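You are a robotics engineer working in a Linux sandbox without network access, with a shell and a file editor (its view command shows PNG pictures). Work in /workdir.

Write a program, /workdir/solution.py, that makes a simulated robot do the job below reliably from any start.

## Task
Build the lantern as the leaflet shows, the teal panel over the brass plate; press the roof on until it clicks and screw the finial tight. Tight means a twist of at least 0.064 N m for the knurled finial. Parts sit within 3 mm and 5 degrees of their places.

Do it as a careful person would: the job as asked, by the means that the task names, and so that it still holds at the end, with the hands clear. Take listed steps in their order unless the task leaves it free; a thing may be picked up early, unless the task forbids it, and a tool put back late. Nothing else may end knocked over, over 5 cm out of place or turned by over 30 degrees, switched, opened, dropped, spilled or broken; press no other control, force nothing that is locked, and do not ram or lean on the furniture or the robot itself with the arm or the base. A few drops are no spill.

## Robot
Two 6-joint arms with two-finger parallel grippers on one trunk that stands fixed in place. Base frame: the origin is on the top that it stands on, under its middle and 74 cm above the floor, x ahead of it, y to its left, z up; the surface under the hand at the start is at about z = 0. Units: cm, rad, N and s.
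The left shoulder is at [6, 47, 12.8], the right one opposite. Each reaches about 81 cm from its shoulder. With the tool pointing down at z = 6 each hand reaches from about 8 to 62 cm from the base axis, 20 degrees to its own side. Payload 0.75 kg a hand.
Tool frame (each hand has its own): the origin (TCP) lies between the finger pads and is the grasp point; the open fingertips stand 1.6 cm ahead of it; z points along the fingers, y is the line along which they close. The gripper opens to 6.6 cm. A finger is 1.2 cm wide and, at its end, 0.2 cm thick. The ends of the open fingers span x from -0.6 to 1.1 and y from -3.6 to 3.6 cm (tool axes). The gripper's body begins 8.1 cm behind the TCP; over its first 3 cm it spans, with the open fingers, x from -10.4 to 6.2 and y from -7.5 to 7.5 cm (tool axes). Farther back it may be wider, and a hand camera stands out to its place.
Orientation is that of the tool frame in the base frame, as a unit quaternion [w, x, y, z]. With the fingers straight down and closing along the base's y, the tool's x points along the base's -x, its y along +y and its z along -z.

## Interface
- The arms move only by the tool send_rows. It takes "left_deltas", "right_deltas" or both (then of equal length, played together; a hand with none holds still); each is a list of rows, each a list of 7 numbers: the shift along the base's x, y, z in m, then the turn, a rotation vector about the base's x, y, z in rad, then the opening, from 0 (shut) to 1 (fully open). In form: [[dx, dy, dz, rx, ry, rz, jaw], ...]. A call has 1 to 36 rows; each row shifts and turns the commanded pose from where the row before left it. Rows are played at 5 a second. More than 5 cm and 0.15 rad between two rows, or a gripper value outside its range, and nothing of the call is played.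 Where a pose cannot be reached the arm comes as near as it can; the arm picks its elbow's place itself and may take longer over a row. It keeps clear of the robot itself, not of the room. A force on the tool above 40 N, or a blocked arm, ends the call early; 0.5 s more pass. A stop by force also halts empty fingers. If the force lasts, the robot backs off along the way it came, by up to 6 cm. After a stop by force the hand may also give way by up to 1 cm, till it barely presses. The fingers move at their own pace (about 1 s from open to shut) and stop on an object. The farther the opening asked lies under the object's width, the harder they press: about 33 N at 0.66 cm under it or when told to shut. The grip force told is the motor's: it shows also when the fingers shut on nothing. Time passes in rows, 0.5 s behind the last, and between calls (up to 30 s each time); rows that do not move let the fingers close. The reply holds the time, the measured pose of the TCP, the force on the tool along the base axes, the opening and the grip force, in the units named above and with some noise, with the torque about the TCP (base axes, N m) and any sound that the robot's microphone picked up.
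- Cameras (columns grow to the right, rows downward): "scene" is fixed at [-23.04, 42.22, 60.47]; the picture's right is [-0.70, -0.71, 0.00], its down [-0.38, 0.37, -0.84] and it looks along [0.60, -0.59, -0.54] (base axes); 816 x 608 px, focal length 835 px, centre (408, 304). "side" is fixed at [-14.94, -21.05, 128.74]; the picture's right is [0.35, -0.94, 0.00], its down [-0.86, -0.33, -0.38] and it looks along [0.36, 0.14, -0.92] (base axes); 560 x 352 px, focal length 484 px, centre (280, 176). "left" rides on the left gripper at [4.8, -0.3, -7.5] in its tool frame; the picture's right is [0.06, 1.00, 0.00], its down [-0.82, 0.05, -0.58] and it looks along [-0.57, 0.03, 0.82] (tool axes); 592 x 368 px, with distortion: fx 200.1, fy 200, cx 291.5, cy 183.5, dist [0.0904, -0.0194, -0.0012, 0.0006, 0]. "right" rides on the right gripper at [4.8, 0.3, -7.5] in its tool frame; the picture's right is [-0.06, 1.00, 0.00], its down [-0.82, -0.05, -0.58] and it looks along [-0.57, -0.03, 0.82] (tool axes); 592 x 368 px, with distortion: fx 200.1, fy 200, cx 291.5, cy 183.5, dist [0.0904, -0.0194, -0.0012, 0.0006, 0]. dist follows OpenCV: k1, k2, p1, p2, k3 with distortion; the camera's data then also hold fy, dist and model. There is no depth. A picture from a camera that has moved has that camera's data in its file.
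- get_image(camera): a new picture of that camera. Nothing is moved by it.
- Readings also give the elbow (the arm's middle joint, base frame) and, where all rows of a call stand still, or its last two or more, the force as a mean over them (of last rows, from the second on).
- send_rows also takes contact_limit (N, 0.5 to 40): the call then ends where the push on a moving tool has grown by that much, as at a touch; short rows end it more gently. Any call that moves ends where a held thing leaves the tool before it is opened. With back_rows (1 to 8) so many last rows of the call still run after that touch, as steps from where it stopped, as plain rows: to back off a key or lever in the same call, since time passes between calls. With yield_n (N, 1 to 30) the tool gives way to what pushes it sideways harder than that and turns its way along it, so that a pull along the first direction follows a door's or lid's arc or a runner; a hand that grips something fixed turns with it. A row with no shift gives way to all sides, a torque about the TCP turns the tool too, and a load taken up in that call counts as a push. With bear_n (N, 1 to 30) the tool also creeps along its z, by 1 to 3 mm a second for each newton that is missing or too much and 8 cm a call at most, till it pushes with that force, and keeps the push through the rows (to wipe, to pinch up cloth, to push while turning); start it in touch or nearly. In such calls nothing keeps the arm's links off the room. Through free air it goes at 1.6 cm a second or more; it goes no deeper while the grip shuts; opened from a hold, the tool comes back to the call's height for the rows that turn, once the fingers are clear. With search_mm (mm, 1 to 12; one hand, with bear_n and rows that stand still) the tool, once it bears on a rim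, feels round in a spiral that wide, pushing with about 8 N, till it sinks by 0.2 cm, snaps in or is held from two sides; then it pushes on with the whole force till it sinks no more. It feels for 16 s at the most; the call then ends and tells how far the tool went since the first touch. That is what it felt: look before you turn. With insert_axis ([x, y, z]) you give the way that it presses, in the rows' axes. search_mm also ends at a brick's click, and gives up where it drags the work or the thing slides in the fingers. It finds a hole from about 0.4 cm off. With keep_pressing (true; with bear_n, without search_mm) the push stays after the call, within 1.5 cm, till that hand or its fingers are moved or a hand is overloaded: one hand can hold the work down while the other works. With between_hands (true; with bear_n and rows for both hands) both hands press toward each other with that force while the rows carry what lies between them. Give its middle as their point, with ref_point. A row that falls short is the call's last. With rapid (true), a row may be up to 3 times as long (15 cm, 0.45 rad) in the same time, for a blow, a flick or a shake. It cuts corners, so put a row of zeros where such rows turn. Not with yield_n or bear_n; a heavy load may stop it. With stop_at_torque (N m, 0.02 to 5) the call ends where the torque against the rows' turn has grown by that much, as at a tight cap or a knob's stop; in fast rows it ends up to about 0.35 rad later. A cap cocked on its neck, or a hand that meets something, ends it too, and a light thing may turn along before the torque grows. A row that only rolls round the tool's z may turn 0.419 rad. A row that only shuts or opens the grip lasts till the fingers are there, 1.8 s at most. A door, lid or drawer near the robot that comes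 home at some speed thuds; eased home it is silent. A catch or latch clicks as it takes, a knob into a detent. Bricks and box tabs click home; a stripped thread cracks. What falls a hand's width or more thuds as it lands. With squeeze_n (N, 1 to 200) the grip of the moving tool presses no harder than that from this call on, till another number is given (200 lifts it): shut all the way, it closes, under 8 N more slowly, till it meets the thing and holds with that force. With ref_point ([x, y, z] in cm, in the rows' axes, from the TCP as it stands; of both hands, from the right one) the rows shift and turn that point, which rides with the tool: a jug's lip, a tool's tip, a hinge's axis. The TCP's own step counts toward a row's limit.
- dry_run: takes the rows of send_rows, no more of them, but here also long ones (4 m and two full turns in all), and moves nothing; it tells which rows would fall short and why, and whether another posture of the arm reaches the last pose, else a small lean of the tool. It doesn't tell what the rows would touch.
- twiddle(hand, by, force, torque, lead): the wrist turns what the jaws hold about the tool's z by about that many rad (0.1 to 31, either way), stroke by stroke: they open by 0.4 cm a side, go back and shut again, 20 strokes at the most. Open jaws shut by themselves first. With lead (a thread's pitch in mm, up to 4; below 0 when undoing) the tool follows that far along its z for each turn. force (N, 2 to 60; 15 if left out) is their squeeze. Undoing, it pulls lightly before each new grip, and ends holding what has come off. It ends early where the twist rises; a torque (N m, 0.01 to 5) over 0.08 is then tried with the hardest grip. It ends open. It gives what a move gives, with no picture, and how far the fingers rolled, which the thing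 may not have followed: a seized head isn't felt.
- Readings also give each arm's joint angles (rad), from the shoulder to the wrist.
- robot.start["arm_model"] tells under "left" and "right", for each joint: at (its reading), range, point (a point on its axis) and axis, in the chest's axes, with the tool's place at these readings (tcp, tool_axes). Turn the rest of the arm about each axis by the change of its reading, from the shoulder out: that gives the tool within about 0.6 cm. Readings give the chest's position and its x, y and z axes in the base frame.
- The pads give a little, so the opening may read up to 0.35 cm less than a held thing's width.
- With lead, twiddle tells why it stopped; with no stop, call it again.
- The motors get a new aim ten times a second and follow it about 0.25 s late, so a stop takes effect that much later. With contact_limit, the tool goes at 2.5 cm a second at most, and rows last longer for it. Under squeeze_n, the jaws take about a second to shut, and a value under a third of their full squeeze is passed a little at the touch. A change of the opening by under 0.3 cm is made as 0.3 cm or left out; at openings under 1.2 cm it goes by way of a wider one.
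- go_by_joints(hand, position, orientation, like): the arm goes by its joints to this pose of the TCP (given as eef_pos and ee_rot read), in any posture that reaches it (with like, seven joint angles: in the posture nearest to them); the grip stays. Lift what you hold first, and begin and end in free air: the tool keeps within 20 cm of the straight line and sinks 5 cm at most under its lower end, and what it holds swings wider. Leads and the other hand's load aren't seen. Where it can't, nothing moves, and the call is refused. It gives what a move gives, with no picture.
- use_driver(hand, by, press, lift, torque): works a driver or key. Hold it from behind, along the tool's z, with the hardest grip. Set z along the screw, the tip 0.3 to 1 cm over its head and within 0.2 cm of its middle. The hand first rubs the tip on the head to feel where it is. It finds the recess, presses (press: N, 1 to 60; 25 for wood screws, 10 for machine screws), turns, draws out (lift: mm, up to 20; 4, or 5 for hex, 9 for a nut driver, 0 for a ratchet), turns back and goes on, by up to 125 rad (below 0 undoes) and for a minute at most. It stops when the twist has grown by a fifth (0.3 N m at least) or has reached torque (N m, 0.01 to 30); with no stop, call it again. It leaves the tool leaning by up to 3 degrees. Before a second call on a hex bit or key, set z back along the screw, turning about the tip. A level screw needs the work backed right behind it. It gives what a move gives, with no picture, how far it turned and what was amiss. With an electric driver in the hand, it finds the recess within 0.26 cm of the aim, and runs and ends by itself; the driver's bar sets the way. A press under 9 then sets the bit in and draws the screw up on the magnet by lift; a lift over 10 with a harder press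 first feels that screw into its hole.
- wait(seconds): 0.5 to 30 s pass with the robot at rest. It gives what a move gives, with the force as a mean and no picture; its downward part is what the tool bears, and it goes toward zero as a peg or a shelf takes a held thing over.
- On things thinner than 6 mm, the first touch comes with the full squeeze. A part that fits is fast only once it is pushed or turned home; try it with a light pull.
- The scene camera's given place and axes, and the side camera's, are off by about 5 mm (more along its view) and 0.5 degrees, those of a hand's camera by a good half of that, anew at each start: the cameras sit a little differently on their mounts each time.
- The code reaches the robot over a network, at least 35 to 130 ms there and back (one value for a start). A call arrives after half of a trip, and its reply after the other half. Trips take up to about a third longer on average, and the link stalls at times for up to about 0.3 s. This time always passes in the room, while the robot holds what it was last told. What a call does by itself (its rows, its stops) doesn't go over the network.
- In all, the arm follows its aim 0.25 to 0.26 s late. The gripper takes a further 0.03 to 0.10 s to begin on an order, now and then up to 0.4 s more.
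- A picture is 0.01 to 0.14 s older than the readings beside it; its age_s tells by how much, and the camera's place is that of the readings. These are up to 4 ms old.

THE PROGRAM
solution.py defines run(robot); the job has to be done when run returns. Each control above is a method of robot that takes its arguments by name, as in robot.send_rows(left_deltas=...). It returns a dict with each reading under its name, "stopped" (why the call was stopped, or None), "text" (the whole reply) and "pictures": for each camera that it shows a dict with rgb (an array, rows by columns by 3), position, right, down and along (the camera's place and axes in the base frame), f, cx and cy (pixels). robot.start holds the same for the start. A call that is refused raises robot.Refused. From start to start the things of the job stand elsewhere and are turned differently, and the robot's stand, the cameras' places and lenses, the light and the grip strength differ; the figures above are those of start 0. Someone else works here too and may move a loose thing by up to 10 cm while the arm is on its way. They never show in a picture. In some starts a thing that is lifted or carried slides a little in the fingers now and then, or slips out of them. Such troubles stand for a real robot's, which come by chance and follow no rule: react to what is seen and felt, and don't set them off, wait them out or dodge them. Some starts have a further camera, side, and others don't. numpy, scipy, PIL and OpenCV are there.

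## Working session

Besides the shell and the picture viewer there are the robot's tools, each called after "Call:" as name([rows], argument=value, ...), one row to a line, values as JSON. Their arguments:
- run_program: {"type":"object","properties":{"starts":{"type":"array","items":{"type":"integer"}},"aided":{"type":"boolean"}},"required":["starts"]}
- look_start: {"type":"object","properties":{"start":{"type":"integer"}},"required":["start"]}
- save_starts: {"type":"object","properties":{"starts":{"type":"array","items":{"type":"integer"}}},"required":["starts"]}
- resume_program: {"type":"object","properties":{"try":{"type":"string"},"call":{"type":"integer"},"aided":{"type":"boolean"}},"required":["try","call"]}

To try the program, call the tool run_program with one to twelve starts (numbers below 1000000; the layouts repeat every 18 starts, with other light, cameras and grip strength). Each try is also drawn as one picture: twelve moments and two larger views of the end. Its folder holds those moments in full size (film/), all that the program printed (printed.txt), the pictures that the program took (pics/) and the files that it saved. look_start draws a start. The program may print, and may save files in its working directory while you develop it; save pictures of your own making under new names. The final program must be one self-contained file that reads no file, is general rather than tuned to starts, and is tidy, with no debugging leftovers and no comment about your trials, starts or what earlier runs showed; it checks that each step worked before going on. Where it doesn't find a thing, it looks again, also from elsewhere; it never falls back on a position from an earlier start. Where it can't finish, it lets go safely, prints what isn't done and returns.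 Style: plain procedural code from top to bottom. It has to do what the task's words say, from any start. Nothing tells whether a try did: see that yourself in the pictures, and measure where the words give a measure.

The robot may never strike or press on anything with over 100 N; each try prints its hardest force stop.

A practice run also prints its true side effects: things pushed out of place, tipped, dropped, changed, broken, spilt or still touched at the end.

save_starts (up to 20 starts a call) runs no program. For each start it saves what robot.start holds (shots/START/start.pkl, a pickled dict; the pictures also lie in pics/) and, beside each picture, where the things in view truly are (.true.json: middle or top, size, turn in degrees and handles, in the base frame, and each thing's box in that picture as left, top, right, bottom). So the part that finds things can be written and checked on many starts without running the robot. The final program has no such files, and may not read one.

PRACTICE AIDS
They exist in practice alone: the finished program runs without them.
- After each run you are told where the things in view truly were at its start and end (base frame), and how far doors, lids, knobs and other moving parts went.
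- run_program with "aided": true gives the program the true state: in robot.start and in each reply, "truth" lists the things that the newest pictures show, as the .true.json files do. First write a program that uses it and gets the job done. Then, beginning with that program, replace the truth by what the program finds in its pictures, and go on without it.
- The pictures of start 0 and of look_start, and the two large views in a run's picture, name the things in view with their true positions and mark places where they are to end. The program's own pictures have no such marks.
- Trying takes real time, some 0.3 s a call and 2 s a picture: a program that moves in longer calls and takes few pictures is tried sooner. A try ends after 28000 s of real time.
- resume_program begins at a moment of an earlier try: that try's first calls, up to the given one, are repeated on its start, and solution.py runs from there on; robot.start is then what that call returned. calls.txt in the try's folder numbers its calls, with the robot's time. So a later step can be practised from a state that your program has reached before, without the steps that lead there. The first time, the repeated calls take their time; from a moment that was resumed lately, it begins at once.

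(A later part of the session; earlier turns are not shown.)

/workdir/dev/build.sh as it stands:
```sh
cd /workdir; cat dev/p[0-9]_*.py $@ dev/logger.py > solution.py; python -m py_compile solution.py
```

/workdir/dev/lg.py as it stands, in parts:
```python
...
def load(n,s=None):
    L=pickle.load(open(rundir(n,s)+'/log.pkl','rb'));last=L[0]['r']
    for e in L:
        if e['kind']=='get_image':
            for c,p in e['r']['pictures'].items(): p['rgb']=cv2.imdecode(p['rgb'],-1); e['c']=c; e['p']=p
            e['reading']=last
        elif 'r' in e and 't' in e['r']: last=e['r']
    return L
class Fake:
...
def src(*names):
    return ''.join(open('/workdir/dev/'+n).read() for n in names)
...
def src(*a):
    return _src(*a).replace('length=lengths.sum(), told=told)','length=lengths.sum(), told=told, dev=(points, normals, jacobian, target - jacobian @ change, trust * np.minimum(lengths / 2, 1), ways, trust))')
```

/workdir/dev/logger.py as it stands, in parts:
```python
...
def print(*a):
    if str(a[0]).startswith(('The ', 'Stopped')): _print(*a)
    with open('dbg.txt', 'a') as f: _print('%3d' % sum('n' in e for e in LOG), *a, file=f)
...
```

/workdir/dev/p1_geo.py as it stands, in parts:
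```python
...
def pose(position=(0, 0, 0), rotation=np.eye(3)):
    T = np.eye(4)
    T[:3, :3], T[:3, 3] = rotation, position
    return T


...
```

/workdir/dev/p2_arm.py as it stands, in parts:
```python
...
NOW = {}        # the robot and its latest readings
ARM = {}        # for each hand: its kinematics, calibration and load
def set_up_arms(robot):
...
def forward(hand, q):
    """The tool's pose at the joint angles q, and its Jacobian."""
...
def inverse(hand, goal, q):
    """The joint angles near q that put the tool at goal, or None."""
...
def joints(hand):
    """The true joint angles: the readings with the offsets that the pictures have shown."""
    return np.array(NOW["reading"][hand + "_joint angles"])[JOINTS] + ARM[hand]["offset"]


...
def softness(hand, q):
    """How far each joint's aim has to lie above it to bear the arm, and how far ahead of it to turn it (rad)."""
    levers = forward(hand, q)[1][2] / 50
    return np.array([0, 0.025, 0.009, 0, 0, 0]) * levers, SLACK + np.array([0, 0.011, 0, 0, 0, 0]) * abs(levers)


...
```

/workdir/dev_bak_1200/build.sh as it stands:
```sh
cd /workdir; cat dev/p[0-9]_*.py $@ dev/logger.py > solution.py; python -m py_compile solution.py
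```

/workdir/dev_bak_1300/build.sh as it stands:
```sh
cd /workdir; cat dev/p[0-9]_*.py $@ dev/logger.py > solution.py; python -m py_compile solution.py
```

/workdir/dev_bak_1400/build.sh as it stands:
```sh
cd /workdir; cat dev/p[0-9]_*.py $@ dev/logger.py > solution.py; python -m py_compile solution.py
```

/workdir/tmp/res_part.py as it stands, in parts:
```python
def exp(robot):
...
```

Call:
resume_program(try="064_start114", call=59, aided=true)

```text
start 114: the program ran to its end; ended at 101 s after 9 calls; force stops 0; side effects: lan teal is still touched; picture: runs/069_start114/film.png
truly, at the start (base frame, cm): lantern frame middle [34.2, -6.3, 4.8], turned 104.0 degrees; teal lantern panel middle [36.4, 19.2, 4.5], turned -95.0 degrees; pink lantern panel middle [26.1, 20.1, 4.5], turned -95.0 degrees; brown lantern panel middle [41.1, 18.8, 4.5], turned -95.0 degrees; gold lantern panel middle [31.1, 19.6, 4.5], turned -95.0 degrees; battery candle middle [27.0, -26.2, 3.9], turned -86.0 degrees; lantern roof middle [37.5, -32.4, 3.2], turned -86.0 degrees; knurled finial middle [27.2, -35.2, 2.1], turned -86.0 degrees; panel tray middle [33.7, 19.4, 0.9], turned -95.0 degrees; lantern tray middle [33.0, -31.8, 0.6], turned -86.0 degrees; fretwork lantern leaflet middle [59.9, -9.3, 13.3], turned -89.0 degrees; pink t-shirt middle [31.5, 45.7, 2.2], its own corners (two of the hem, then the upper outer ends) [[33.8, 40.6, 0.3], [30.9, 46.1, 0.2], [37.7, 48.9, 0.1], [20.0, 41.3, 0.2]], the middle of its top edge [28.0, 50.2, 0.2], 22% lying open
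truly, at the end (base frame, cm): lantern frame middle [16.5, 0.5, 4.8], turned 134.0 degrees; teal lantern panel middle [19.0, 2.8, 11.2], turned -46.0 degrees; pink lantern panel middle [26.1, 20.1, 4.5], turned -95.0 degrees; brown lantern panel middle [41.1, 18.8, 4.5], turned -95.0 degrees; gold lantern panel middle [31.1, 19.6, 4.5], turned -95.0 degrees; battery candle middle [16.4, 0.5, 5.0], turned -41.0 degrees; lantern roof middle [37.5, -32.4, 3.2], turned -86.0 degrees; knurled finial middle [27.2, -35.2, 2.1], turned -86.0 degrees; lantern tray middle [33.0, -31.8, 0.6], turned -86.0 degrees; panel tray middle [33.7, 19.4, 0.9], turned -95.0 degrees; fretwork lantern leaflet middle [59.9, -9.3, 13.3], turned -89.0 degrees
real 10 s, cpu 2 s
```

```bash
cd /workdir && cat runs/069_start114/dbg.txt | cut -c1-200
```

```text
  1 in bel [-0.08 -0.    7.74] [-0.   7.6 -0.2] fr [16.31  0.38] 44.9 0.1 T(0.34 -3.39) z8.9 y0 t7 F[16.5, 0.5] 134 t0
  1 near 1.0 side 89.99999999999999 90.0
  3 light bel [-0.09 -0.01  7.74] [-0.   7.6 -0.1] fr [16.41  0.43] 44.9 0.0 T(0.34 -3.39) z8.9 y0 t7 F[16.5, 0.5] 134 t0
  5 (7, -0.25, 0.65) bel [0.06 0.13 7.6 ] [ 0.2  7.  -1. ] fr [16.41  0.55] 45.9 0.1 T(0.42 -3.25) z8.7 y-1 t7 F[16.5, 0.6] 135 t0
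  7 (0, -0.35, 0.9) bel [0.14 0.08 6.98] [ 0.3  0.3 -0.7] fr [16.35  0.53] 45.9 0.3 T(0.07 -3.32) z8.5 y0 t1 F[16.5, 0.6] 135 t0
  9 (-2, -0.25, 2) bel [0.08 0.09 5.76] [ 0.1 -1.9 -0.3] fr [16.43  0.51] 45.2 0.3 T(-0.08 -3.40) z7.1 y0 t3 F[16.5, 0.5] 134 t0
```

```bash
cd /workdir; cat > tmp/s1.py <<'E'
import sys; sys.path.insert(0,'dev')
from lg import *
exec(src('p1_geo.py','p2_arm.py','p3_shape.py','p4_see.py','p5_track.py'))
D=[]
for d in sorted(glob.glob('runs/052_*')+glob.glob('runs/064_*')):
    L=load(int(d[5:8]),d.split('start')[1]); set_up_arms(Fake(L[0]['r'])); prev=L[0]['r']
    for e in L[1:]:
        if e['kind']!='send_rows': continue
        h='left' if 'left_deltas' in e['args'] else 'right'; w=[x for x in e['where'] if x not in('call','g','send')]
        rows=np.array(e['args'][h+'_deltas'])
        if w[-1]=='move' and len(rows)<36 and not e['r']['stopped'] and not (D and D[-1].get('long')==(d,e['n']-1)):
            ARM[h].update(e['state']['ARM'][h]); NOW['reading']=prev; q0=joints(h); off=ARM[h]['offset']
            a=q0+softness(h,q0)[0]+ARM[h]['lag']-off; T=forward(h,a)[0]; A=[a]
            for r in rows:
                T=pose(T[:3,3]+100*r[:3],Rotation.from_rotvec(r[3:6]).as_matrix()@T[:3,:3]); a=inverse(h,T,A[-1]); A.append(A[-1] if a is None else a)
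            goal=A[-1]+off-softness(h,A[-1]+off)[0]; NOW['reading']=e['r']; q1=joints(h)
            D.append(dict(s=d[-3:],n=e['n'],h=h,w=w[-3:],q0=q0,goal=goal,q1=q1,lead=np.sign(np.round((A[-2]-A[-1])*1e3)),slack=softness(h,goal)[1],lag=ARM[h]['lag'].copy(),rows=len(rows),J=forward(h,q1)[1],dt=e['r']['t']-prev['t']))
        elif len(rows)==36: D.append(dict(long=(d,e['n'])))
        prev=e['r']
D=[x for x in D if 's' in x]; pickle.dump(D,open('tmp/moves.pkl','wb')); print(len(D))
E
python tmp/s1.py; cat > tmp/s2.py <<'E'
import pickle,numpy as np
np.set_printoptions(precision=1,suppress=True,linewidth=200)
D=pickle.load(open('tmp/moves.pkl','rb'))
for s in sorted({x['s'] for x in D}):
    o=s
    for h in('left','right'):
        X=[x for x in D if x['s']==s and x['h']==h and ('hover' in x['w'] or 'line_up' in x['w'] and 'travel' not in x['w'] or 'regrip_finial' in x['w'])]
        m=[];sd=[]
        for j in range(6):
            v=np.array([(x['goal'][j]-x['q1'][j])*x['lead'][j]*1e3 for x in X if x['lead'][j]]); m.append(v.mean()); sd.append(v.std())
        o+='  %s n%2d %s sd %s'%(h[0],len(X),np.array(m)[:5],np.array(sd)[:3])
    print(o)
E
python tmp/s2.py
```

```text
3592
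100  l n31 [ 0.4  1.7 -2.7 -0.2 -1.8] sd [2.1 4.5 6.2]  r n39 [ 0.7  1.5 -3.5 -0.2 -3.3] sd [2.6 5.8 5.6]
101  l n12 [ 1.3  3.7 -1.1  0.5 -3. ] sd [1.4 4.2 5.1]  r n32 [ 1.4  0.8 -2.9 -0.  -2.5] sd [2.5 6.4 4.3]
102  l n20 [-0.4  0.5 -3.5 -0.6 -1.3] sd [1.7 3.6 5.2]  r n30 [ 0.6  0.4 -2.7 -0.1 -2.3] sd [2.8 4.3 4.6]
103  l n17 [-0.  -0.9 -0.   0.8 -0.6] sd [2.7 4.9 5.7]  r n36 [ 0.8 -1.2 -4.  -0.4 -2.1] sd [1.7 5.1 5.5]
104  l n26 [ 0.7  4.4  0.1  0.5 -1.2] sd [2.  5.4 4.7]  r n35 [ 0.  -0.1 -1.5 -0.1 -1. ] sd [2.4 7.3 5.3]
105  l n25 [ 0.3  0.7 -1.5 -0.2 -0.8] sd [1.9 4.2 5.7]  r n26 [ 0.9  0.2 -3.   0.  -1.9] sd [2.2 5.9 5.2]
106  l n19 [1.3 1.5 0.8 0.6 0.1] sd [1.5 6.4 3.5]  r n30 [ 1.4  0.1 -4.7 -0.6 -2.6] sd [1.6 5.  3.3]
107  l n16 [ 0.4  2.4  1.   0.3 -0.3] sd [2.  4.2 5.6]  r n26 [ 0.7  0.5 -2.  -0.4 -2.1] sd [1.4 5.1 4.7]
108  l n14 [ 0.5  0.9 -0.9 -0.1 -0.2] sd [2.3 4.7 2.9]  r n25 [ 1.4  0.7 -2.5  0.3 -2. ] sd [2.  4.3 5. ]
109  l n21 [ 0.   3.5 -1.9  1.3 -3.3] sd [3.1 4.1 7.6]  r n30 [ 1.4  1.  -2.6 -0.2 -1.7] sd [2.6 4.7 6.3]
110  l n20 [ 1.1  2.  -1.9 -0.6 -2.3] sd [1.7 5.6 5.6]  r n42 [ 0.7  1.  -2.4 -1.3 -0.5] sd [1.9 5.4 5.3]
111  l n20 [0.5 1.5 0.7 0.5 0.4] sd [2.7 4.3 3.3]  r n22 [ 0.9 -0.1 -2.7 -0.4 -2.2] sd [1.6 3.5 4.3]
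112  l n19 [ 0.7  2.   0.3 -0.5  0.1] sd [1.5 4.7 4.3]  r n38 [ 1.4 -0.6 -2.1 -0.1 -0.9] sd [1.7 4.8 4.7]
113  l n17 [ 1.3 -1.1 -1.4 -0.7 -0.4] sd [3.1 3.1 5.3]  r n30 [ 0.9 -1.2 -3.3 -1.  -1.6] sd [1.1 5.1 6.5]
114  l n18 [-0.2  1.8  1.  -0.4  0. ] sd [1.6 4.3 3.5]  r n42 [ 1.7  0.3 -2.8 -0.1 -2.7] sd [2.2 5.2 5.2]
115  l n17 [ 1.2 -0.7 -0.6  0.1  0. ] sd [1.5 5.7 4.8]  r n32 [ 1.3 -1.2 -3.5 -0.6 -2.6] sd [2.1 5.  5.7]
116  l n41 [ 0.5  0.6  1.6  0.2 -1.3] sd [2.2 7.4 6.6]  r n35 [ 1.2  1.7 -1.7  0.4 -0.7] sd [2.2 7.3 6.8]
117  l n13 [ 0.5  3.6 -1.7 -0.4 -0.4] sd [2.1 3.8 3.5]  r n26 [ 0.9 -0.6 -3.4  0.4 -3.6] sd [1.8 4.5 3.9]
118  l n15 [ 1.5 -0.7  1.6  0.9  0.1] sd [2.  4.6 5.4]  r n24 [ 1.7  0.3 -0.3 -0.  -1. ] sd [2.1 7.  6. ]
119  l n27 [ 0.4  3.1 -0.3 -0.3  1.1] sd [1.8 7.2 9.9]  r n10 [ 0.8  1.   1.5 -0.4 -2.7] sd [1.9 5.  3.9]
120  l n12 [-0.5  1.2 -1.4 -0.3 -4.6] sd [1.3 7.2 4.6]  r n27 [ 1.   1.  -3.8 -0.9 -2.1] sd [1.7 5.3 4.4]
121  l n22 [ 0.3  0.5  0.4  0.2 -0.5] sd [2.1 4.9 5.7]  r n39 [ 1.2 -0.2 -3.  -0.3 -1.9] sd [2.7 5.9 6.1]
122  l n15 [ 0.3  4.1 -2.6 -1.5 -2.8] sd [2.7 6.6 6.3]  r n 4 [ 2.1 -2.1 -2.1 -2.2 -0.8] sd [0.8 2.8 4.5]
123  l n16 [ 0.6  1.1  0.4 -0.3 -0. ] sd [3.  3.5 4.7]  r n30 [ 1.4 -0.9 -1.5  0.2 -0.6] sd [1.9 6.3 5.1]
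```

```bash
cd /workdir && cat > tmp/s3.py <<'E'
import pickle,numpy as np
np.set_printoptions(precision=2,suppress=True,linewidth=200)
D=pickle.load(open('tmp/moves.pkl','rb'))
P=[]
last={}
for x in D:
    k=(x['s'],x['h']); p=last.get(k); last[k]=x
    free=('hover' in x['w'] or 'line_up' in x['w'] and 'travel' not in x['w'] or 'regrip_finial' in x['w'])
    if p is not None and free and x['n']-p['n']<=2 and abs(x['q0']-p['q1'])[:5].max()<0.04: P.append((p,x))
print(len(P))
for j in (0,1,2,4):
    F=[];y=[]
    for p,x in P:
        ep=(p['goal']-p['q1'])[j]*1e3-x['lag'][j]*1e3; d=(x['goal']-x['q0'])[j]*1e3; l=x['lead'][j]; lp=p['lead'][j]
        dp=abs((p['goal']-p['q0'])[j]*1e3)
        F.append([1,l,l*np.exp(-abs(d)/10),lp,lp*np.exp(-dp/30),ep,ep*(l==lp),ep*(l==0),d*np.exp(-abs(d)/30)]); y.append((x['goal']-x['q1'])[j]*1e3)
    F=np.array(F);y=np.array(y); c=np.linalg.lstsq(F,y,rcond=None)[0]
    print(j,'rms %.1f -> %.1f'%(np.sqrt((y**2).mean()),(y-F@c).std()),c)
E=np.array([x['J'][:3]@(x['goal']-x['q1']) for p,x in P]); print('tool rms',np.sqrt((E**2).mean(0)),np.percentile(abs(E),95,axis=0))
E
python tmp/s3.py
```

```text
986
0 rms 2.0 -> 1.8 [ 0.08  0.02  0.65 -0.33  0.52 -0.26  0.03  0.27  0.08]
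1 rms 4.9 -> 3.9 [-1.37  1.78 -1.31  0.07 -0.37 -0.26 -0.23  0.12  0.21]
2 rms 5.4 -> 4.7 [ 0.59  2.07 -3.81 -0.88  1.56 -0.36  0.04  0.21 -0.07]
4 rms 4.1 -> 3.6 [ 0.18 -0.12 -0.4   0.07  0.07 -0.34  0.05  0.24  0.  ]
tool rms [0.09 0.1  0.22] [0.17 0.19 0.46]
```

```bash
cd /workdir && sh dev/build.sh && wc -l solution.py dev/p*.py && cat tmp/an.sh
```

```text
  1603 solution.py
    99 dev/p1_geo.py
   164 dev/p2_arm.py
    82 dev/p3_shape.py
   194 dev/p4_see.py
   217 dev/p5_track.py
   324 dev/p6_handle.py
   448 dev/p7_job.py
  3131 total
# anomalies of a batch
for f in runs/$(printf %03d $1)_start*/dbg.txt; do echo "== $f sq:$(grep -c squared $f) lower:$(grep -c ' lower' $f) strokes:$(grep -c stroke $f) $(grep pressed $f | cut -c7- | tr '\n' ' ') $(grep stroke $f | tail -2 | cut -c14-27 | tr '\n' ' ')"; grep "stopped\|heard\|leant\|lost\|slipped\|isn't\|doesn't\|found at\|None\|False\|fallen\|came up\|unseen\|anew\|Trace" $f | grep -v "heard: snap\|torque\|twist" | cut -c1-170 | head -${2:-6}; done
```

Call:
run_program(starts=[124,125,126,127,128,129,130,131,132,133,134,135])

```text
start 124: the program ran to its end; ended at 638 s after 403 calls; force stops 0; side effects: none; picture: runs/070_start124/film.png
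truly, at the start (base frame, cm): lantern frame middle [30.1, -1.8, 4.8], turned -4.0 degrees; teal lantern panel middle [38.0, 21.4, 4.5], turned -90.0 degrees; pink lantern panel middle [27.7, 21.5, 4.5], turned -90.0 degrees; brown lantern panel middle [42.7, 21.4, 4.5], turned -90.0 degrees; gold lantern panel middle [32.7, 21.5, 4.5], turned -90.0 degrees; battery candle middle [26.7, -23.4, 3.9], turned -91.0 degrees; lantern roof middle [36.6, -30.6, 3.2], turned -91.0 degrees; knurled finial middle [26.1, -32.4, 2.1], turned -91.0 degrees; panel tray middle [35.4, 21.5, 0.9], turned -90.0 degrees; lantern tray middle [32.1, -29.5, 0.6], turned -91.0 degrees; fretwork lantern leaflet middle [60.4, -4.5, 13.3], turned -90.0 degrees; pink t-shirt middle [31.5, 50.7, 2.2], its own corners (two of the hem, then the upper outer ends) [[33.8, 45.6, 0.3], [30.9, 51.1, 0.2], [37.7, 53.9, 0.1], [20.0, 46.3, 0.2]], the middle of its top edge [28.0, 55.2, 0.2], 22% lying open
truly, at the end (base frame, cm): lantern frame middle [14.2, -0.7, 4.8], turned -63.0 degrees; teal lantern panel middle [11.2, -2.2, 5.6], turned -63.0 degrees; pink lantern panel middle [15.7, -3.8, 5.6], turned 27.0 degrees; brown lantern panel middle [17.3, 0.9, 5.6], turned -63.0 degrees; gold lantern panel middle [12.7, 2.4, 5.6], turned 27.0 degrees; battery candle middle [14.2, -0.7, 5.0], turned -63.0 degrees; lantern roof middle [14.2, -0.7, 11.6], turned -63.0 degrees; knurled finial middle [14.2, -0.7, 14.9], turned 95.0 degrees; lantern tray middle [32.1, -29.5, 0.6], turned -91.0 degrees; panel tray middle [35.3, 21.5, 0.9], turned -90.0 degrees; pink t-shirt middle [31.5, 50.7, 2.2], its own corners (two of the hem, then the upper outer ends) [[33.8, 45.6, 0.3], [30.9, 51.1, 0.2],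 [37.7, 53.9, 0.1], [20.0, 46.3, 0.2]], the middle of its top edge [28.0, 55.2, 0.2], 22% lying open; fretwork lantern leaflet middle [60.4, -4.5, 13.3], turned -90.0 degrees
The lantern is built.
real 559 s, cpu 41 s

start 125: the program ran to its end; ended at 479 s after 283 calls; force stops 0; side effects: none; picture: runs/070_start125/film.png
truly, at the start (base frame, cm): lantern frame middle [33.1, -3.1, 4.8], turned -153.0 degrees; teal lantern panel middle [36.1, 23.3, 4.5], turned -90.0 degrees; pink lantern panel middle [25.8, 23.3, 4.5], turned -90.0 degrees; brown lantern panel middle [40.8, 23.3, 4.5], turned -90.0 degrees; gold lantern panel middle [30.8, 23.3, 4.5], turned -90.0 degrees; battery candle middle [28.6, -23.4, 3.9], turned -87.0 degrees; lantern roof middle [39.0, -29.9, 3.2], turned -87.0 degrees; knurled finial middle [28.6, -32.4, 2.1], turned -87.0 degrees; panel tray middle [33.5, 23.3, 0.9], turned -90.0 degrees; lantern tray middle [34.4, -29.1, 0.6], turned -87.0 degrees; fretwork lantern leaflet middle [60.4, -7.0, 13.3], turned -93.0 degrees; pink t-shirt middle [31.5, 50.7, 2.2], its own corners (two of the hem, then the upper outer ends) [[33.8, 45.6, 0.3], [30.9, 51.1, 0.2], [37.7, 53.9, 0.1], [20.0, 46.3, 0.2]], the middle of its top edge [28.0, 55.2, 0.2], 22% lying open
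truly, at the end (base frame, cm): lantern frame middle [15.3, 0.5, 4.8], turned -157.0 degrees; teal lantern panel middle [14.0, 3.6, 5.6], turned 23.0 degrees; pink lantern panel middle [12.2, -1.0, 5.6], turned -67.0 degrees; brown lantern panel middle [16.7, -2.8, 5.6], turned 23.0 degrees; gold lantern panel middle [18.5, 1.7, 5.6], turned -67.0 degrees; battery candle middle [15.3, 0.4, 5.0], turned -64.0 degrees; lantern roof middle [15.3, 0.4, 11.6], turned -67.0 degrees; knurled finial middle [15.3, 0.4, 14.9], turned 114.0 degrees; lantern tray middle [34.4, -29.1, 0.6], turned -87.0 degrees; panel tray middle [33.5, 23.3, 0.9], turned -90.0 degrees; pink t-shirt middle [31.5, 50.7, 2.2], its own corners (two of the hem, then the upper outer ends) [[33.8, 45.6, 0.3], [30.9, 51.1, 0.2], [37.7, 53.9, 0.1], [20.0, 46.3, 0.2]], the middle of its top edge [28.0, 55.2, 0.2], 22% lying open; fretwork lantern leaflet middle [60.4, -7.0, 13.3], turned -93.0 degrees
The lantern is built.
real 418 s, cpu 25 s

start 126: the program ran to its end; ended at 540 s after 326 calls; force stops 0; side effects: none; picture: runs/070_start126/film.png
truly, at the start (base frame, cm): lantern frame middle [26.9, -8.7, 4.8], turned 23.0 degrees; teal lantern panel middle [36.8, 16.6, 4.5], turned -98.0 degrees; pink lantern panel middle [26.6, 18.0, 4.5], turned -98.0 degrees; brown lantern panel middle [41.5, 15.9, 4.5], turned -98.0 degrees; gold lantern panel middle [31.6, 17.3, 4.5], turned -98.0 degrees; battery candle middle [27.1, -28.5, 3.9], turned -86.0 degrees; lantern roof middle [37.5, -34.9, 3.2], turned -86.0 degrees; knurled finial middle [27.1, -37.5, 2.1], turned -86.0 degrees; panel tray middle [34.2, 16.9, 0.9], turned -98.0 degrees; lantern tray middle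 [32.9, -34.1, 0.6], turned -86.0 degrees; fretwork lantern leaflet middle [59.8, -5.7, 13.3], turned -90.0 degrees
truly, at the end (base frame, cm): lantern frame middle [14.7, 0.9, 4.8], turned 7.0 degrees; teal lantern panel middle [15.0, -2.5, 5.6], turned 7.0 degrees; pink lantern panel middle [18.1, 1.4, 5.6], turned -83.0 degrees; brown lantern panel middle [14.2, 4.4, 5.6], turned 7.0 degrees; gold lantern panel middle [11.3, 0.6, 5.6], turned -83.0 degrees; battery candle middle [14.7, 1.0, 5.0], turned -74.0 degrees; lantern roof middle [14.7, 0.9, 11.6], turned -83.0 degrees; knurled finial middle [14.7, 0.9, 14.9], turned 97.0 degrees; lantern tray middle [32.9, -34.1, 0.6], turned -87.0 degrees; panel tray middle [34.2, 16.9, 0.9], turned -98.0 degrees; pink t-shirt middle [31.5, 50.7, 2.2], its own corners (two of the hem, then the upper outer ends) [[33.8, 45.7, 0.3], [30.9, 51.1, 0.2], [37.7, 54.0, 0.1], [20.0, 46.3, 0.2]], the middle of its top edge [28.0, 55.2, 0.2], 22% lying open; fretwork lantern leaflet middle [59.8, -5.7, 13.3], turned -90.0 degrees
The lantern is built.
real 494 s, cpu 35 s

start 127: the program ran to its end; ended at 479 s after 297 calls; force stops 0; side effects: none; picture: runs/070_start127/film.png
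truly, at the start (base frame, cm): lantern frame middle [29.9, -2.0, 4.8], turned -14.0 degrees; teal lantern panel middle [36.4, 24.1, 4.5], turned -95.0 degrees; pink lantern panel middle [26.2, 25.0, 4.5], turned -95.0 degrees; brown lantern panel middle [41.1, 23.7, 4.5], turned -95.0 degrees; gold lantern panel middle [31.2, 24.6, 4.5], turned -95.0 degrees; battery candle middle [28.9, -18.4, 3.9], turned -87.0 degrees; lantern roof middle [39.2, -24.8, 3.2], turned -87.0 degrees; knurled finial middle [28.8, -27.4, 2.1], turned -87.0 degrees; panel tray middle [33.8, 24.3, 0.9], turned -95.0 degrees; lantern tray middle [34.7, -24.1, 0.6], turned -87.0 degrees; fretwork lantern leaflet middle [60.5, -0.8, 13.3], turned -92.0 degrees; pink t-shirt middle [31.5, 50.7, 2.2], its own corners (two of the hem, then the upper outer ends) [[33.8, 45.7, 0.3], [30.9, 51.1, 0.2], [37.7, 54.0, 0.1], [20.0, 46.3, 0.2]], the middle of its top edge [28.0, 55.2, 0.2], 22% lying open
truly, at the end (base frame, cm): lantern frame middle [15.5, 0.7, 4.8], turned -63.0 degrees; teal lantern panel middle [12.5, -0.8, 5.6], turned -63.0 degrees; pink lantern panel middle [17.1, -2.3, 5.6], turned 27.0 degrees; brown lantern panel middle [18.7, 2.3, 5.6], turned -63.0 degrees; gold lantern panel middle [14.0, 3.9, 5.6], turned 27.0 degrees; battery candle middle [15.5, 0.7, 5.0], turned -60.0 degrees; lantern roof middle [15.6, 0.7, 11.6], turned -63.0 degrees; knurled finial middle [15.6, 0.7, 14.9], turned 118.0 degrees; panel tray middle [33.7, 24.3, 0.9], turned -95.0 degrees; lantern tray middle [34.7, -24.1, 0.6], turned -87.0 degrees; pink t-shirt middle [31.5, 50.7, 2.2], its own corners (two of the hem, then the upper outer ends) [[33.8, 45.7, 0.3], [30.9, 51.1, 0.2], [37.7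, 54.0, 0.1], [20.0, 46.3, 0.2]], the middle of its top edge [28.0, 55.2, 0.2], 22% lying open; fretwork lantern leaflet middle [60.5, -0.8, 13.3], turned -92.0 degrees
The lantern is built.
real 423 s, cpu 29 s

start 128: the program ran to its end; ended at 504 s after 302 calls; force stops 0; side effects: none; picture: runs/070_start128/film.png
truly, at the start (base frame, cm): lantern frame middle [28.4, -5.2, 4.8], turned -155.0 degrees; teal lantern panel middle [38.3, 19.7, 4.5], turned -90.0 degrees; pink lantern panel middle [28.0, 19.7, 4.5], turned -90.0 degrees; brown lantern panel middle [43.0, 19.8, 4.5], turned -90.0 degrees; gold lantern panel middle [33.0, 19.7, 4.5], turned -90.0 degrees; battery candle middle [28.2, -29.1, 3.9], turned -85.0 degrees; lantern roof middle [38.8, -35.1, 3.2], turned -85.0 degrees; knurled finial middle [28.6, -38.1, 2.1], turned -85.0 degrees; panel tray middle [35.6, 19.7, 0.9], turned -90.0 degrees; lantern tray middle [34.3, -34.6, 0.6], turned -85.0 degrees; fretwork lantern leaflet middle [59.6, -10.2, 13.3], turned -90.0 degrees; pink t-shirt middle [31.5, 45.7, 2.2], its own corners (two of the hem, then the upper outer ends) [[33.8, 40.6, 0.3], [30.9, 46.1, 0.2], [37.7, 48.9, 0.1], [20.0, 41.3, 0.2]], the middle of its top edge [28.0, 50.2, 0.2], 22% lying open
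truly, at the end (base frame, cm): lantern frame middle [16.0, -0.5, 4.8], turned -139.0 degrees; teal lantern panel middle [13.9, 2.1, 5.6], turned 40.0 degrees; pink lantern panel middle [13.5, -2.8, 5.6], turned -49.0 degrees; brown lantern panel middle [18.3, -3.1, 5.6], turned 41.0 degrees; gold lantern panel middle [18.7, 1.8, 5.6], turned -50.0 degrees; battery candle middle [16.1, -0.5, 5.0], turned -44.0 degrees; lantern roof middle [16.1, -0.5, 11.6], turned -49.0 degrees; knurled finial middle [16.1, -0.5, 14.9], turned 131.0 degrees; lantern tray middle [34.3, -34.6, 0.6], turned -85.0 degrees; panel tray middle [35.6, 19.7, 0.9], turned -90.0 degrees; pink t-shirt middle [31.5, 45.7, 2.2], its own corners (two of the hem, then the upper outer ends) [[33.8, 40.6, 0.3], [30.9, 46.1, 0.2], [37.7, 48.9, 0.1], [20.0, 41.3, 0.2]], the middle of its top edge [28.0, 50.2, 0.2], 22% lying open; fretwork lantern leaflet middle [59.6, -10.2, 13.3], turned -90.0 degrees
The lantern is built.
real 439 s, cpu 29 s

start 129: the program ran to its end; ended at 486 s after 298 calls; force stops 0; side effects: none; picture: runs/070_start129/film.png
truly, at the start (base frame, cm): lantern frame middle [32.4, 1.5, 4.8], turned 88.0 degrees; teal lantern panel middle [37.1, 24.1, 4.5], turned -92.0 degrees; pink lantern panel middle [26.8, 24.5, 4.5], turned -92.0 degrees; brown lantern panel middle [41.8, 23.9, 4.5], turned -92.0 degrees; gold lantern panel middle [31.8, 24.3, 4.5], turned -92.0 degrees; battery candle middle [30.0, -17.1, 3.9], turned -91.0 degrees; lantern roof middle [39.9, -24.2, 3.2], turned -91.0 degrees; knurled finial middle [29.3, -26.1, 2.1], turned -91.0 degrees; panel tray middle [34.5, 24.2, 0.9], turned -92.0 degrees; lantern tray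 middle [35.4, -23.2, 0.6], turned -91.0 degrees; fretwork lantern leaflet middle [61.1, 14.4, 13.3], turned -91.0 degrees; pink t-shirt middle [31.5, 60.7, 2.2], its own corners (two of the hem, then the upper outer ends) [[33.8, 55.7, 0.3], [30.9, 61.1, 0.2], [37.7, 64.0, 0.1], [20.0, 56.3, 0.2]], the middle of its top edge [28.0, 65.2, 0.2], 22% lying open
truly, at the end (base frame, cm): lantern frame middle [16.5, 0.8, 4.8], turned 13.0 degrees; teal lantern panel middle [17.3, -2.4, 5.6], turned 13.0 degrees; pink lantern panel middle [19.8, 1.7, 5.6], turned -77.0 degrees; brown lantern panel middle [15.7, 4.2, 5.6], turned 13.0 degrees; gold lantern panel middle [13.1, 0.2, 5.6], turned -77.0 degrees; battery candle middle [16.5, 1.0, 5.0], turned -76.0 degrees; lantern roof middle [16.5, 0.9, 11.6], turned -77.0 degrees; knurled finial middle [16.5, 0.9, 14.9], turned 101.0 degrees; panel tray middle [34.4, 24.2, 0.9], turned -92.0 degrees; lantern tray middle [35.4, -23.2, 0.6], turned -91.0 degrees; fretwork lantern leaflet middle [61.1, 14.4, 13.3], turned -91.0 degrees; pink t-shirt middle [31.5, 60.7, 2.2], its own corners (two of the hem, then the upper outer ends) [[33.8, 55.7, 0.3], [30.9, 61.1, 0.2], [37.7, 64.0, 0.1], [20.0, 56.3, 0.2]], the middle of its top edge [28.0, 65.2, 0.2], 22% lying open
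The lantern is built.
real 434 s, cpu 29 s

start 130: the program ran to its end; ended at 516 s after 310 calls; force stops 0; side effects: none; picture: runs/070_start130/film.png
truly, at the start (base frame, cm): lantern frame middle [26.0, 0.7, 4.8], turned 66.0 degrees; teal lantern panel middle [37.9, 23.0, 4.5], turned -91.0 degrees; pink lantern panel middle [27.6, 23.1, 4.5], turned -91.0 degrees; brown lantern panel middle [42.6, 22.9, 4.5], turned -91.0 degrees; gold lantern panel middle [32.6, 23.0, 4.5], turned -91.0 degrees; battery candle middle [28.6, -21.1, 3.9], turned -84.0 degrees; lantern roof middle [39.2, -27.1, 3.2], turned -84.0 degrees; knurled finial middle [28.9, -30.1, 2.1], turned -84.0 degrees; panel tray middle [35.3, 23.0, 0.9], turned -91.0 degrees; lantern tray middle [34.6, -26.6, 0.6], turned -84.0 degrees; fretwork lantern leaflet middle [61.6, -5.0, 13.3], turned -90.0 degrees; pink t-shirt middle [31.5, 50.7, 2.2], its own corners (two of the hem, then the upper outer ends) [[33.8, 45.7, 0.3], [30.9, 51.1, 0.2], [37.7, 54.0, 0.1], [20.0, 46.3, 0.2]], the middle of its top edge [28.0, 55.2, 0.2], 22% lying open
truly, at the end (base frame, cm): lantern frame middle [14.9, 0.1, 4.8], turned 46.0 degrees; teal lantern panel middle [17.3, -2.2, 5.6], turned 46.0 degrees; pink lantern panel middle [17.3, 2.5, 5.6], turned -44.0 degrees; brown lantern panel middle [12.4, 2.5, 5.6], turned 46.0 degrees; gold lantern panel middle [12.4, -2.4, 5.6], turned -44.0 degrees; battery candle middle [14.9, 0.1, 5.0], turned -35.0 degrees; lantern roof middle [14.8, 0.1, 11.6], turned -44.0 degrees; knurled finial middle [14.8, 0.1, 14.9], turned 144.0 degrees; lantern tray middle [34.6, -26.6, 0.6], turned -84.0 degrees; panel tray middle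 [35.0, 23.0, 0.9], turned -91.0 degrees; pink t-shirt middle [31.5, 50.7, 2.2], its own corners (two of the hem, then the upper outer ends) [[33.8, 45.7, 0.3], [30.9, 51.1, 0.2], [37.7, 54.0, 0.1], [20.0, 46.3, 0.2]], the middle of its top edge [28.0, 55.2, 0.2], 22% lying open; fretwork lantern leaflet middle [61.6, -5.0, 13.3], turned -90.0 degrees
The lantern is built.
real 463 s, cpu 32 s

start 131: the program ran to its end; ended at 464 s after 266 calls; force stops 0; side effects: none; picture: runs/070_start131/film.png
truly, at the start (base frame, cm): lantern frame middle [30.5, 0.4, 4.8], turned -15.0 degrees; teal lantern panel middle [36.2, 24.4, 4.5], turned -98.0 degrees; pink lantern panel middle [26.0, 25.9, 4.5], turned -98.0 degrees; brown lantern panel middle [40.9, 23.7, 4.5], turned -98.0 degrees; gold lantern panel middle [31.0, 25.1, 4.5], turned -98.0 degrees; battery candle middle [27.4, -17.6, 3.9], turned -80.0 degrees; lantern roof middle [38.4, -22.8, 3.2], turned -80.0 degrees; knurled finial middle [28.4, -26.5, 2.1], turned -80.0 degrees; panel tray middle [33.6, 24.7, 0.9], turned -98.0 degrees; lantern tray middle [33.8, -22.6, 0.6], turned -80.0 degrees; fretwork lantern leaflet middle [60.7, -2.4, 13.3], turned -87.0 degrees; pink t-shirt middle [31.5, 50.7, 2.2], its own corners (two of the hem, then the upper outer ends) [[33.8, 45.7, 0.3], [30.9, 51.1, 0.2], [37.7, 54.0, 0.1], [20.0, 46.3, 0.2]], the middle of its top edge [28.0, 55.2, 0.2], 22% lying open
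truly, at the end (base frame, cm): lantern frame middle [15.8, 1.0, 4.8], turned -55.0 degrees; teal lantern panel middle [13.0, -1.0, 5.6], turned -55.0 degrees; pink lantern panel middle [17.7, -1.9, 5.6], turned 35.0 degrees; brown lantern panel middle [18.7, 2.9, 5.6], turned -55.0 degrees; gold lantern panel middle [13.8, 3.8, 5.6], turned 35.0 degrees; battery candle middle [15.8, 0.9, 5.0], turned -47.0 degrees; lantern roof middle [15.8, 1.0, 11.6], turned -55.0 degrees; knurled finial middle [15.8, 1.0, 14.9], turned 131.0 degrees; panel tray middle [33.6, 24.7, 0.9], turned -98.0 degrees; lantern tray middle [33.8, -22.6, 0.6], turned -80.0 degrees; pink t-shirt middle [31.5, 50.7, 2.2], its own corners (two of the hem, then the upper outer ends) [[33.8, 45.7, 0.3], [30.9, 51.1, 0.2], [37.7, 54.0, 0.1], [20.0, 46.3, 0.2]], the middle of its top edge [28.0, 55.2, 0.2], 22% lying open; fretwork lantern leaflet middle [60.7, -2.4, 13.3], turned -87.0 degrees
The lantern is built.
real 416 s, cpu 25 s

start 132: the program ran to its end; ended at 498 s after 294 calls; force stops 0; side effects: none; picture: runs/070_start132/film.png
truly, at the start (base frame, cm): lantern frame middle [34.2, -6.3, 4.8], turned 104.0 degrees; teal lantern panel middle [36.4, 19.2, 4.5], turned -95.0 degrees; pink lantern panel middle [26.1, 20.1, 4.5], turned -95.0 degrees; brown lantern panel middle [41.0, 18.8, 4.5], turned -95.0 degrees; gold lantern panel middle [31.1, 19.6, 4.5], turned -95.0 degrees; battery candle middle [27.0, -26.2, 3.9], turned -86.0 degrees; lantern roof middle [37.5, -32.4, 3.2], turned -86.0 degrees; knurled finial middle [27.2, -35.2, 2.1], turned -86.0 degrees; panel tray middle [33.7, 19.4, 0.9], turned -95.0 degrees; lantern tray middle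 [33.0, -31.7, 0.6], turned -86.0 degrees; fretwork lantern leaflet middle [60.0, -9.3, 13.3], turned -89.0 degrees; pink t-shirt middle [31.5, 45.7, 2.2], its own corners (two of the hem, then the upper outer ends) [[33.8, 40.7, 0.3], [30.9, 46.1, 0.2], [37.7, 49.0, 0.1], [20.0, 41.3, 0.2]], the middle of its top edge [28.0, 50.2, 0.2], 22% lying open
truly, at the end (base frame, cm): lantern frame middle [15.5, 0.1, 4.8], turned 135.0 degrees; teal lantern panel middle [17.9, 2.5, 5.6], turned -45.0 degrees; pink lantern panel middle [13.0, 2.5, 5.6], turned 45.0 degrees; brown lantern panel middle [13.0, -2.4, 5.6], turned -45.0 degrees; gold lantern panel middle [17.9, -2.3, 5.6], turned 45.0 degrees; battery candle middle [15.4, 0.1, 5.0], turned -41.0 degrees; lantern roof middle [15.4, 0.1, 11.6], turned -45.0 degrees; knurled finial middle [15.4, 0.1, 14.9], turned 136.0 degrees; lantern tray middle [33.0, -31.7, 0.6], turned -86.0 degrees; panel tray middle [33.7, 19.4, 0.9], turned -95.0 degrees; pink t-shirt middle [31.5, 45.7, 2.2], its own corners (two of the hem, then the upper outer ends) [[33.8, 40.7, 0.3], [30.9, 46.1, 0.2], [37.7, 49.0, 0.1], [20.0, 41.3, 0.2]], the middle of its top edge [28.0, 50.2, 0.2], 22% lying open; fretwork lantern leaflet middle [60.0, -9.3, 13.3], turned -89.0 degrees
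The lantern is built.
real 424 s, cpu 29 s

start 133: the program ran to its end; ended at 492 s after 302 calls; force stops 0; side effects: none; picture: runs/070_start133/film.png
truly, at the start (base frame, cm): lantern frame middle [26.7, 2.5, 4.8], turned -37.0 degrees; teal lantern panel middle [37.0, 27.3, 4.5], turned -86.0 degrees; pink lantern panel middle [26.7, 26.5, 4.5], turned -86.0 degrees; brown lantern panel middle [41.6, 27.7, 4.5], turned -86.0 degrees; gold lantern panel middle [31.7, 26.9, 4.5], turned -86.0 degrees; battery candle middle [28.6, -16.1, 3.9], turned -94.0 degrees; lantern roof middle [38.0, -23.8, 3.2], turned -94.0 degrees; knurled finial middle [27.4, -25.0, 2.1], turned -94.0 degrees; panel tray middle [34.3, 27.1, 0.9], turned -86.0 degrees; lantern tray middle [33.6, -22.5, 0.6], turned -94.0 degrees; fretwork lantern leaflet middle [60.3, 5.5, 13.3], turned -88.0 degrees; pink t-shirt middle [31.5, 60.7, 2.2], its own corners (two of the hem, then the upper outer ends) [[33.8, 55.6, 0.3], [30.9, 61.1, 0.2], [37.7, 63.9, 0.1], [20.0, 56.3, 0.2]], the middle of its top edge [28.0, 65.2, 0.2], 22% lying open
truly, at the end (base frame, cm): lantern frame middle [14.9, 0.8, 4.8], turned -54.0 degrees; teal lantern panel middle [12.2, -1.2, 5.6], turned -54.0 degrees; pink lantern panel middle [17.0, -1.9, 5.6], turned 36.0 degrees; brown lantern panel middle [17.8, 2.9, 5.6], turned -54.0 degrees; gold lantern panel middle [13.0, 3.7, 5.6], turned 36.0 degrees; battery candle middle [15.0, 0.8, 5.0], turned -59.0 degrees; lantern roof middle [15.0, 0.9, 11.6], turned -54.0 degrees; knurled finial middle [15.0, 0.9, 14.9], turned 122.0 degrees; panel tray middle [34.3, 27.1, 0.9], turned -86.0 degrees; lantern tray middle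 [33.6, -22.5, 0.6], turned -94.0 degrees; pink t-shirt middle [31.5, 60.7, 2.2], its own corners (two of the hem, then the upper outer ends) [[33.8, 55.6, 0.3], [30.9, 61.1, 0.2], [37.7, 63.9, 0.1], [20.0, 56.3, 0.2]], the middle of its top edge [28.0, 65.2, 0.2], 22% lying open; fretwork lantern leaflet middle [60.3, 5.5, 13.3], turned -88.0 degrees
The lantern is built.
real 432 s, cpu 31 s

start 134: the program ran to its end; ended at 530 s after 314 calls; force stops 0; side effects: none; picture: runs/070_start134/film.png
truly, at the start (base frame, cm): lantern frame middle [34.2, 4.1, 4.8], turned 127.0 degrees; teal lantern panel middle [37.0, 30.0, 4.5], turned -89.0 degrees; pink lantern panel middle [26.7, 29.9, 4.5], turned -89.0 degrees; brown lantern panel middle [41.7, 30.0, 4.5], turned -89.0 degrees; gold lantern panel middle [31.7, 29.9, 4.5], turned -89.0 degrees; battery candle middle [27.3, -18.0, 3.9], turned -80.0 degrees; lantern roof middle [38.4, -23.3, 3.2], turned -80.0 degrees; knurled finial middle [28.3, -27.0, 2.1], turned -80.0 degrees; panel tray middle [34.4, 29.9, 0.9], turned -89.0 degrees; lantern tray middle [33.8, -23.0, 0.6], turned -80.0 degrees; fretwork lantern leaflet middle [60.5, 3.1, 13.3], turned -93.0 degrees; pink t-shirt middle [31.5, 60.7, 2.2], its own corners (two of the hem, then the upper outer ends) [[33.8, 55.6, 0.3], [30.9, 61.1, 0.2], [37.7, 63.9, 0.1], [20.0, 56.3, 0.2]], the middle of its top edge [28.0, 65.2, 0.2], 22% lying open
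truly, at the end (base frame, cm): lantern frame middle [15.9, -0.9, 4.8], turned 129.0 degrees; teal lantern panel middle [18.5, 1.2, 5.6], turned -51.0 degrees; pink lantern panel middle [13.7, 1.7, 5.6], turned 40.0 degrees; brown lantern panel middle [13.2, -3.1, 5.6], turned -50.0 degrees; gold lantern panel middle [18.0, -3.6, 5.6], turned 39.0 degrees; battery candle middle [15.8, -1.0, 5.0], turned -41.0 degrees; lantern roof middle [15.9, -0.9, 11.6], turned -51.0 degrees; knurled finial middle [15.9, -0.9, 14.9], turned 135.0 degrees; panel tray middle [34.4, 29.9, 0.9], turned -89.0 degrees; lantern tray middle [33.8, -23.0, 0.6], turned -80.0 degrees; pink t-shirt middle [31.5, 60.7, 2.2], its own corners (two of the hem, then the upper outer ends) [[33.8, 55.6, 0.3], [30.9, 61.1, 0.2], [37.7, 63.9, 0.1], [20.0, 56.3, 0.2]], the middle of its top edge [28.0, 65.2, 0.2], 22% lying open; fretwork lantern leaflet middle [60.5, 3.1, 13.3], turned -93.0 degrees
The lantern is built.
real 455 s, cpu 33 s

start 135: the program ran to its end; ended at 506 s after 320 calls; force stops 0; side effects: none; picture: runs/070_start135/film.png
truly, at the start (base frame, cm): lantern frame middle [26.4, -7.3, 4.8], turned 46.0 degrees; teal lantern panel middle [36.9, 23.3, 4.5], turned -96.0 degrees; pink lantern panel middle [26.6, 24.3, 4.5], turned -96.0 degrees; brown lantern panel middle [41.6, 22.8, 4.5], turned -96.0 degrees; gold lantern panel middle [31.6, 23.8, 4.5], turned -96.0 degrees; battery candle middle [27.5, -28.5, 3.9], turned -88.0 degrees; lantern roof middle [37.7, -35.2, 3.2], turned -88.0 degrees; knurled finial middle [27.3, -37.6, 2.1], turned -88.0 degrees; panel tray middle [34.2, 23.6, 0.9], turned -96.0 degrees; lantern tray middle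 [33.2, -34.4, 0.6], turned -88.0 degrees; fretwork lantern leaflet middle [60.0, -9.6, 13.3], turned -89.0 degrees; pink t-shirt middle [31.5, 50.7, 2.2], its own corners (two of the hem, then the upper outer ends) [[33.8, 45.7, 0.3], [30.9, 51.1, 0.2], [37.7, 54.0, 0.1], [20.0, 46.3, 0.2]], the middle of its top edge [28.0, 55.2, 0.2], 22% lying open
truly, at the end (base frame, cm): lantern frame middle [16.6, 0.0, 4.8], turned 15.0 degrees; teal lantern panel middle [17.5, -3.3, 5.6], turned 15.0 degrees; pink lantern panel middle [19.9, 1.0, 5.6], turned -75.0 degrees; brown lantern panel middle [15.7, 3.3, 5.6], turned 15.0 degrees; gold lantern panel middle [13.3, -0.9, 5.6], turned -75.0 degrees; battery candle middle [16.6, 0.1, 5.0], turned -73.0 degrees; lantern roof middle [16.6, 0.0, 11.6], turned -75.0 degrees; knurled finial middle [16.6, 0.0, 14.9], turned 105.0 degrees; lantern tray middle [33.2, -34.4, 0.6], turned -88.0 degrees; panel tray middle [34.2, 23.6, 0.9], turned -96.0 degrees; pink t-shirt middle [31.5, 50.7, 2.2], its own corners (two of the hem, then the upper outer ends) [[33.8, 45.7, 0.3], [30.9, 51.1, 0.2], [37.7, 54.0, 0.1], [20.0, 46.3, 0.2]], the middle of its top edge [28.0, 55.2, 0.2], 22% lying open; fretwork lantern leaflet middle [60.0, -9.6, 13.3], turned -89.0 degrees
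The lantern is built.
real 428 s, cpu 32 s
```

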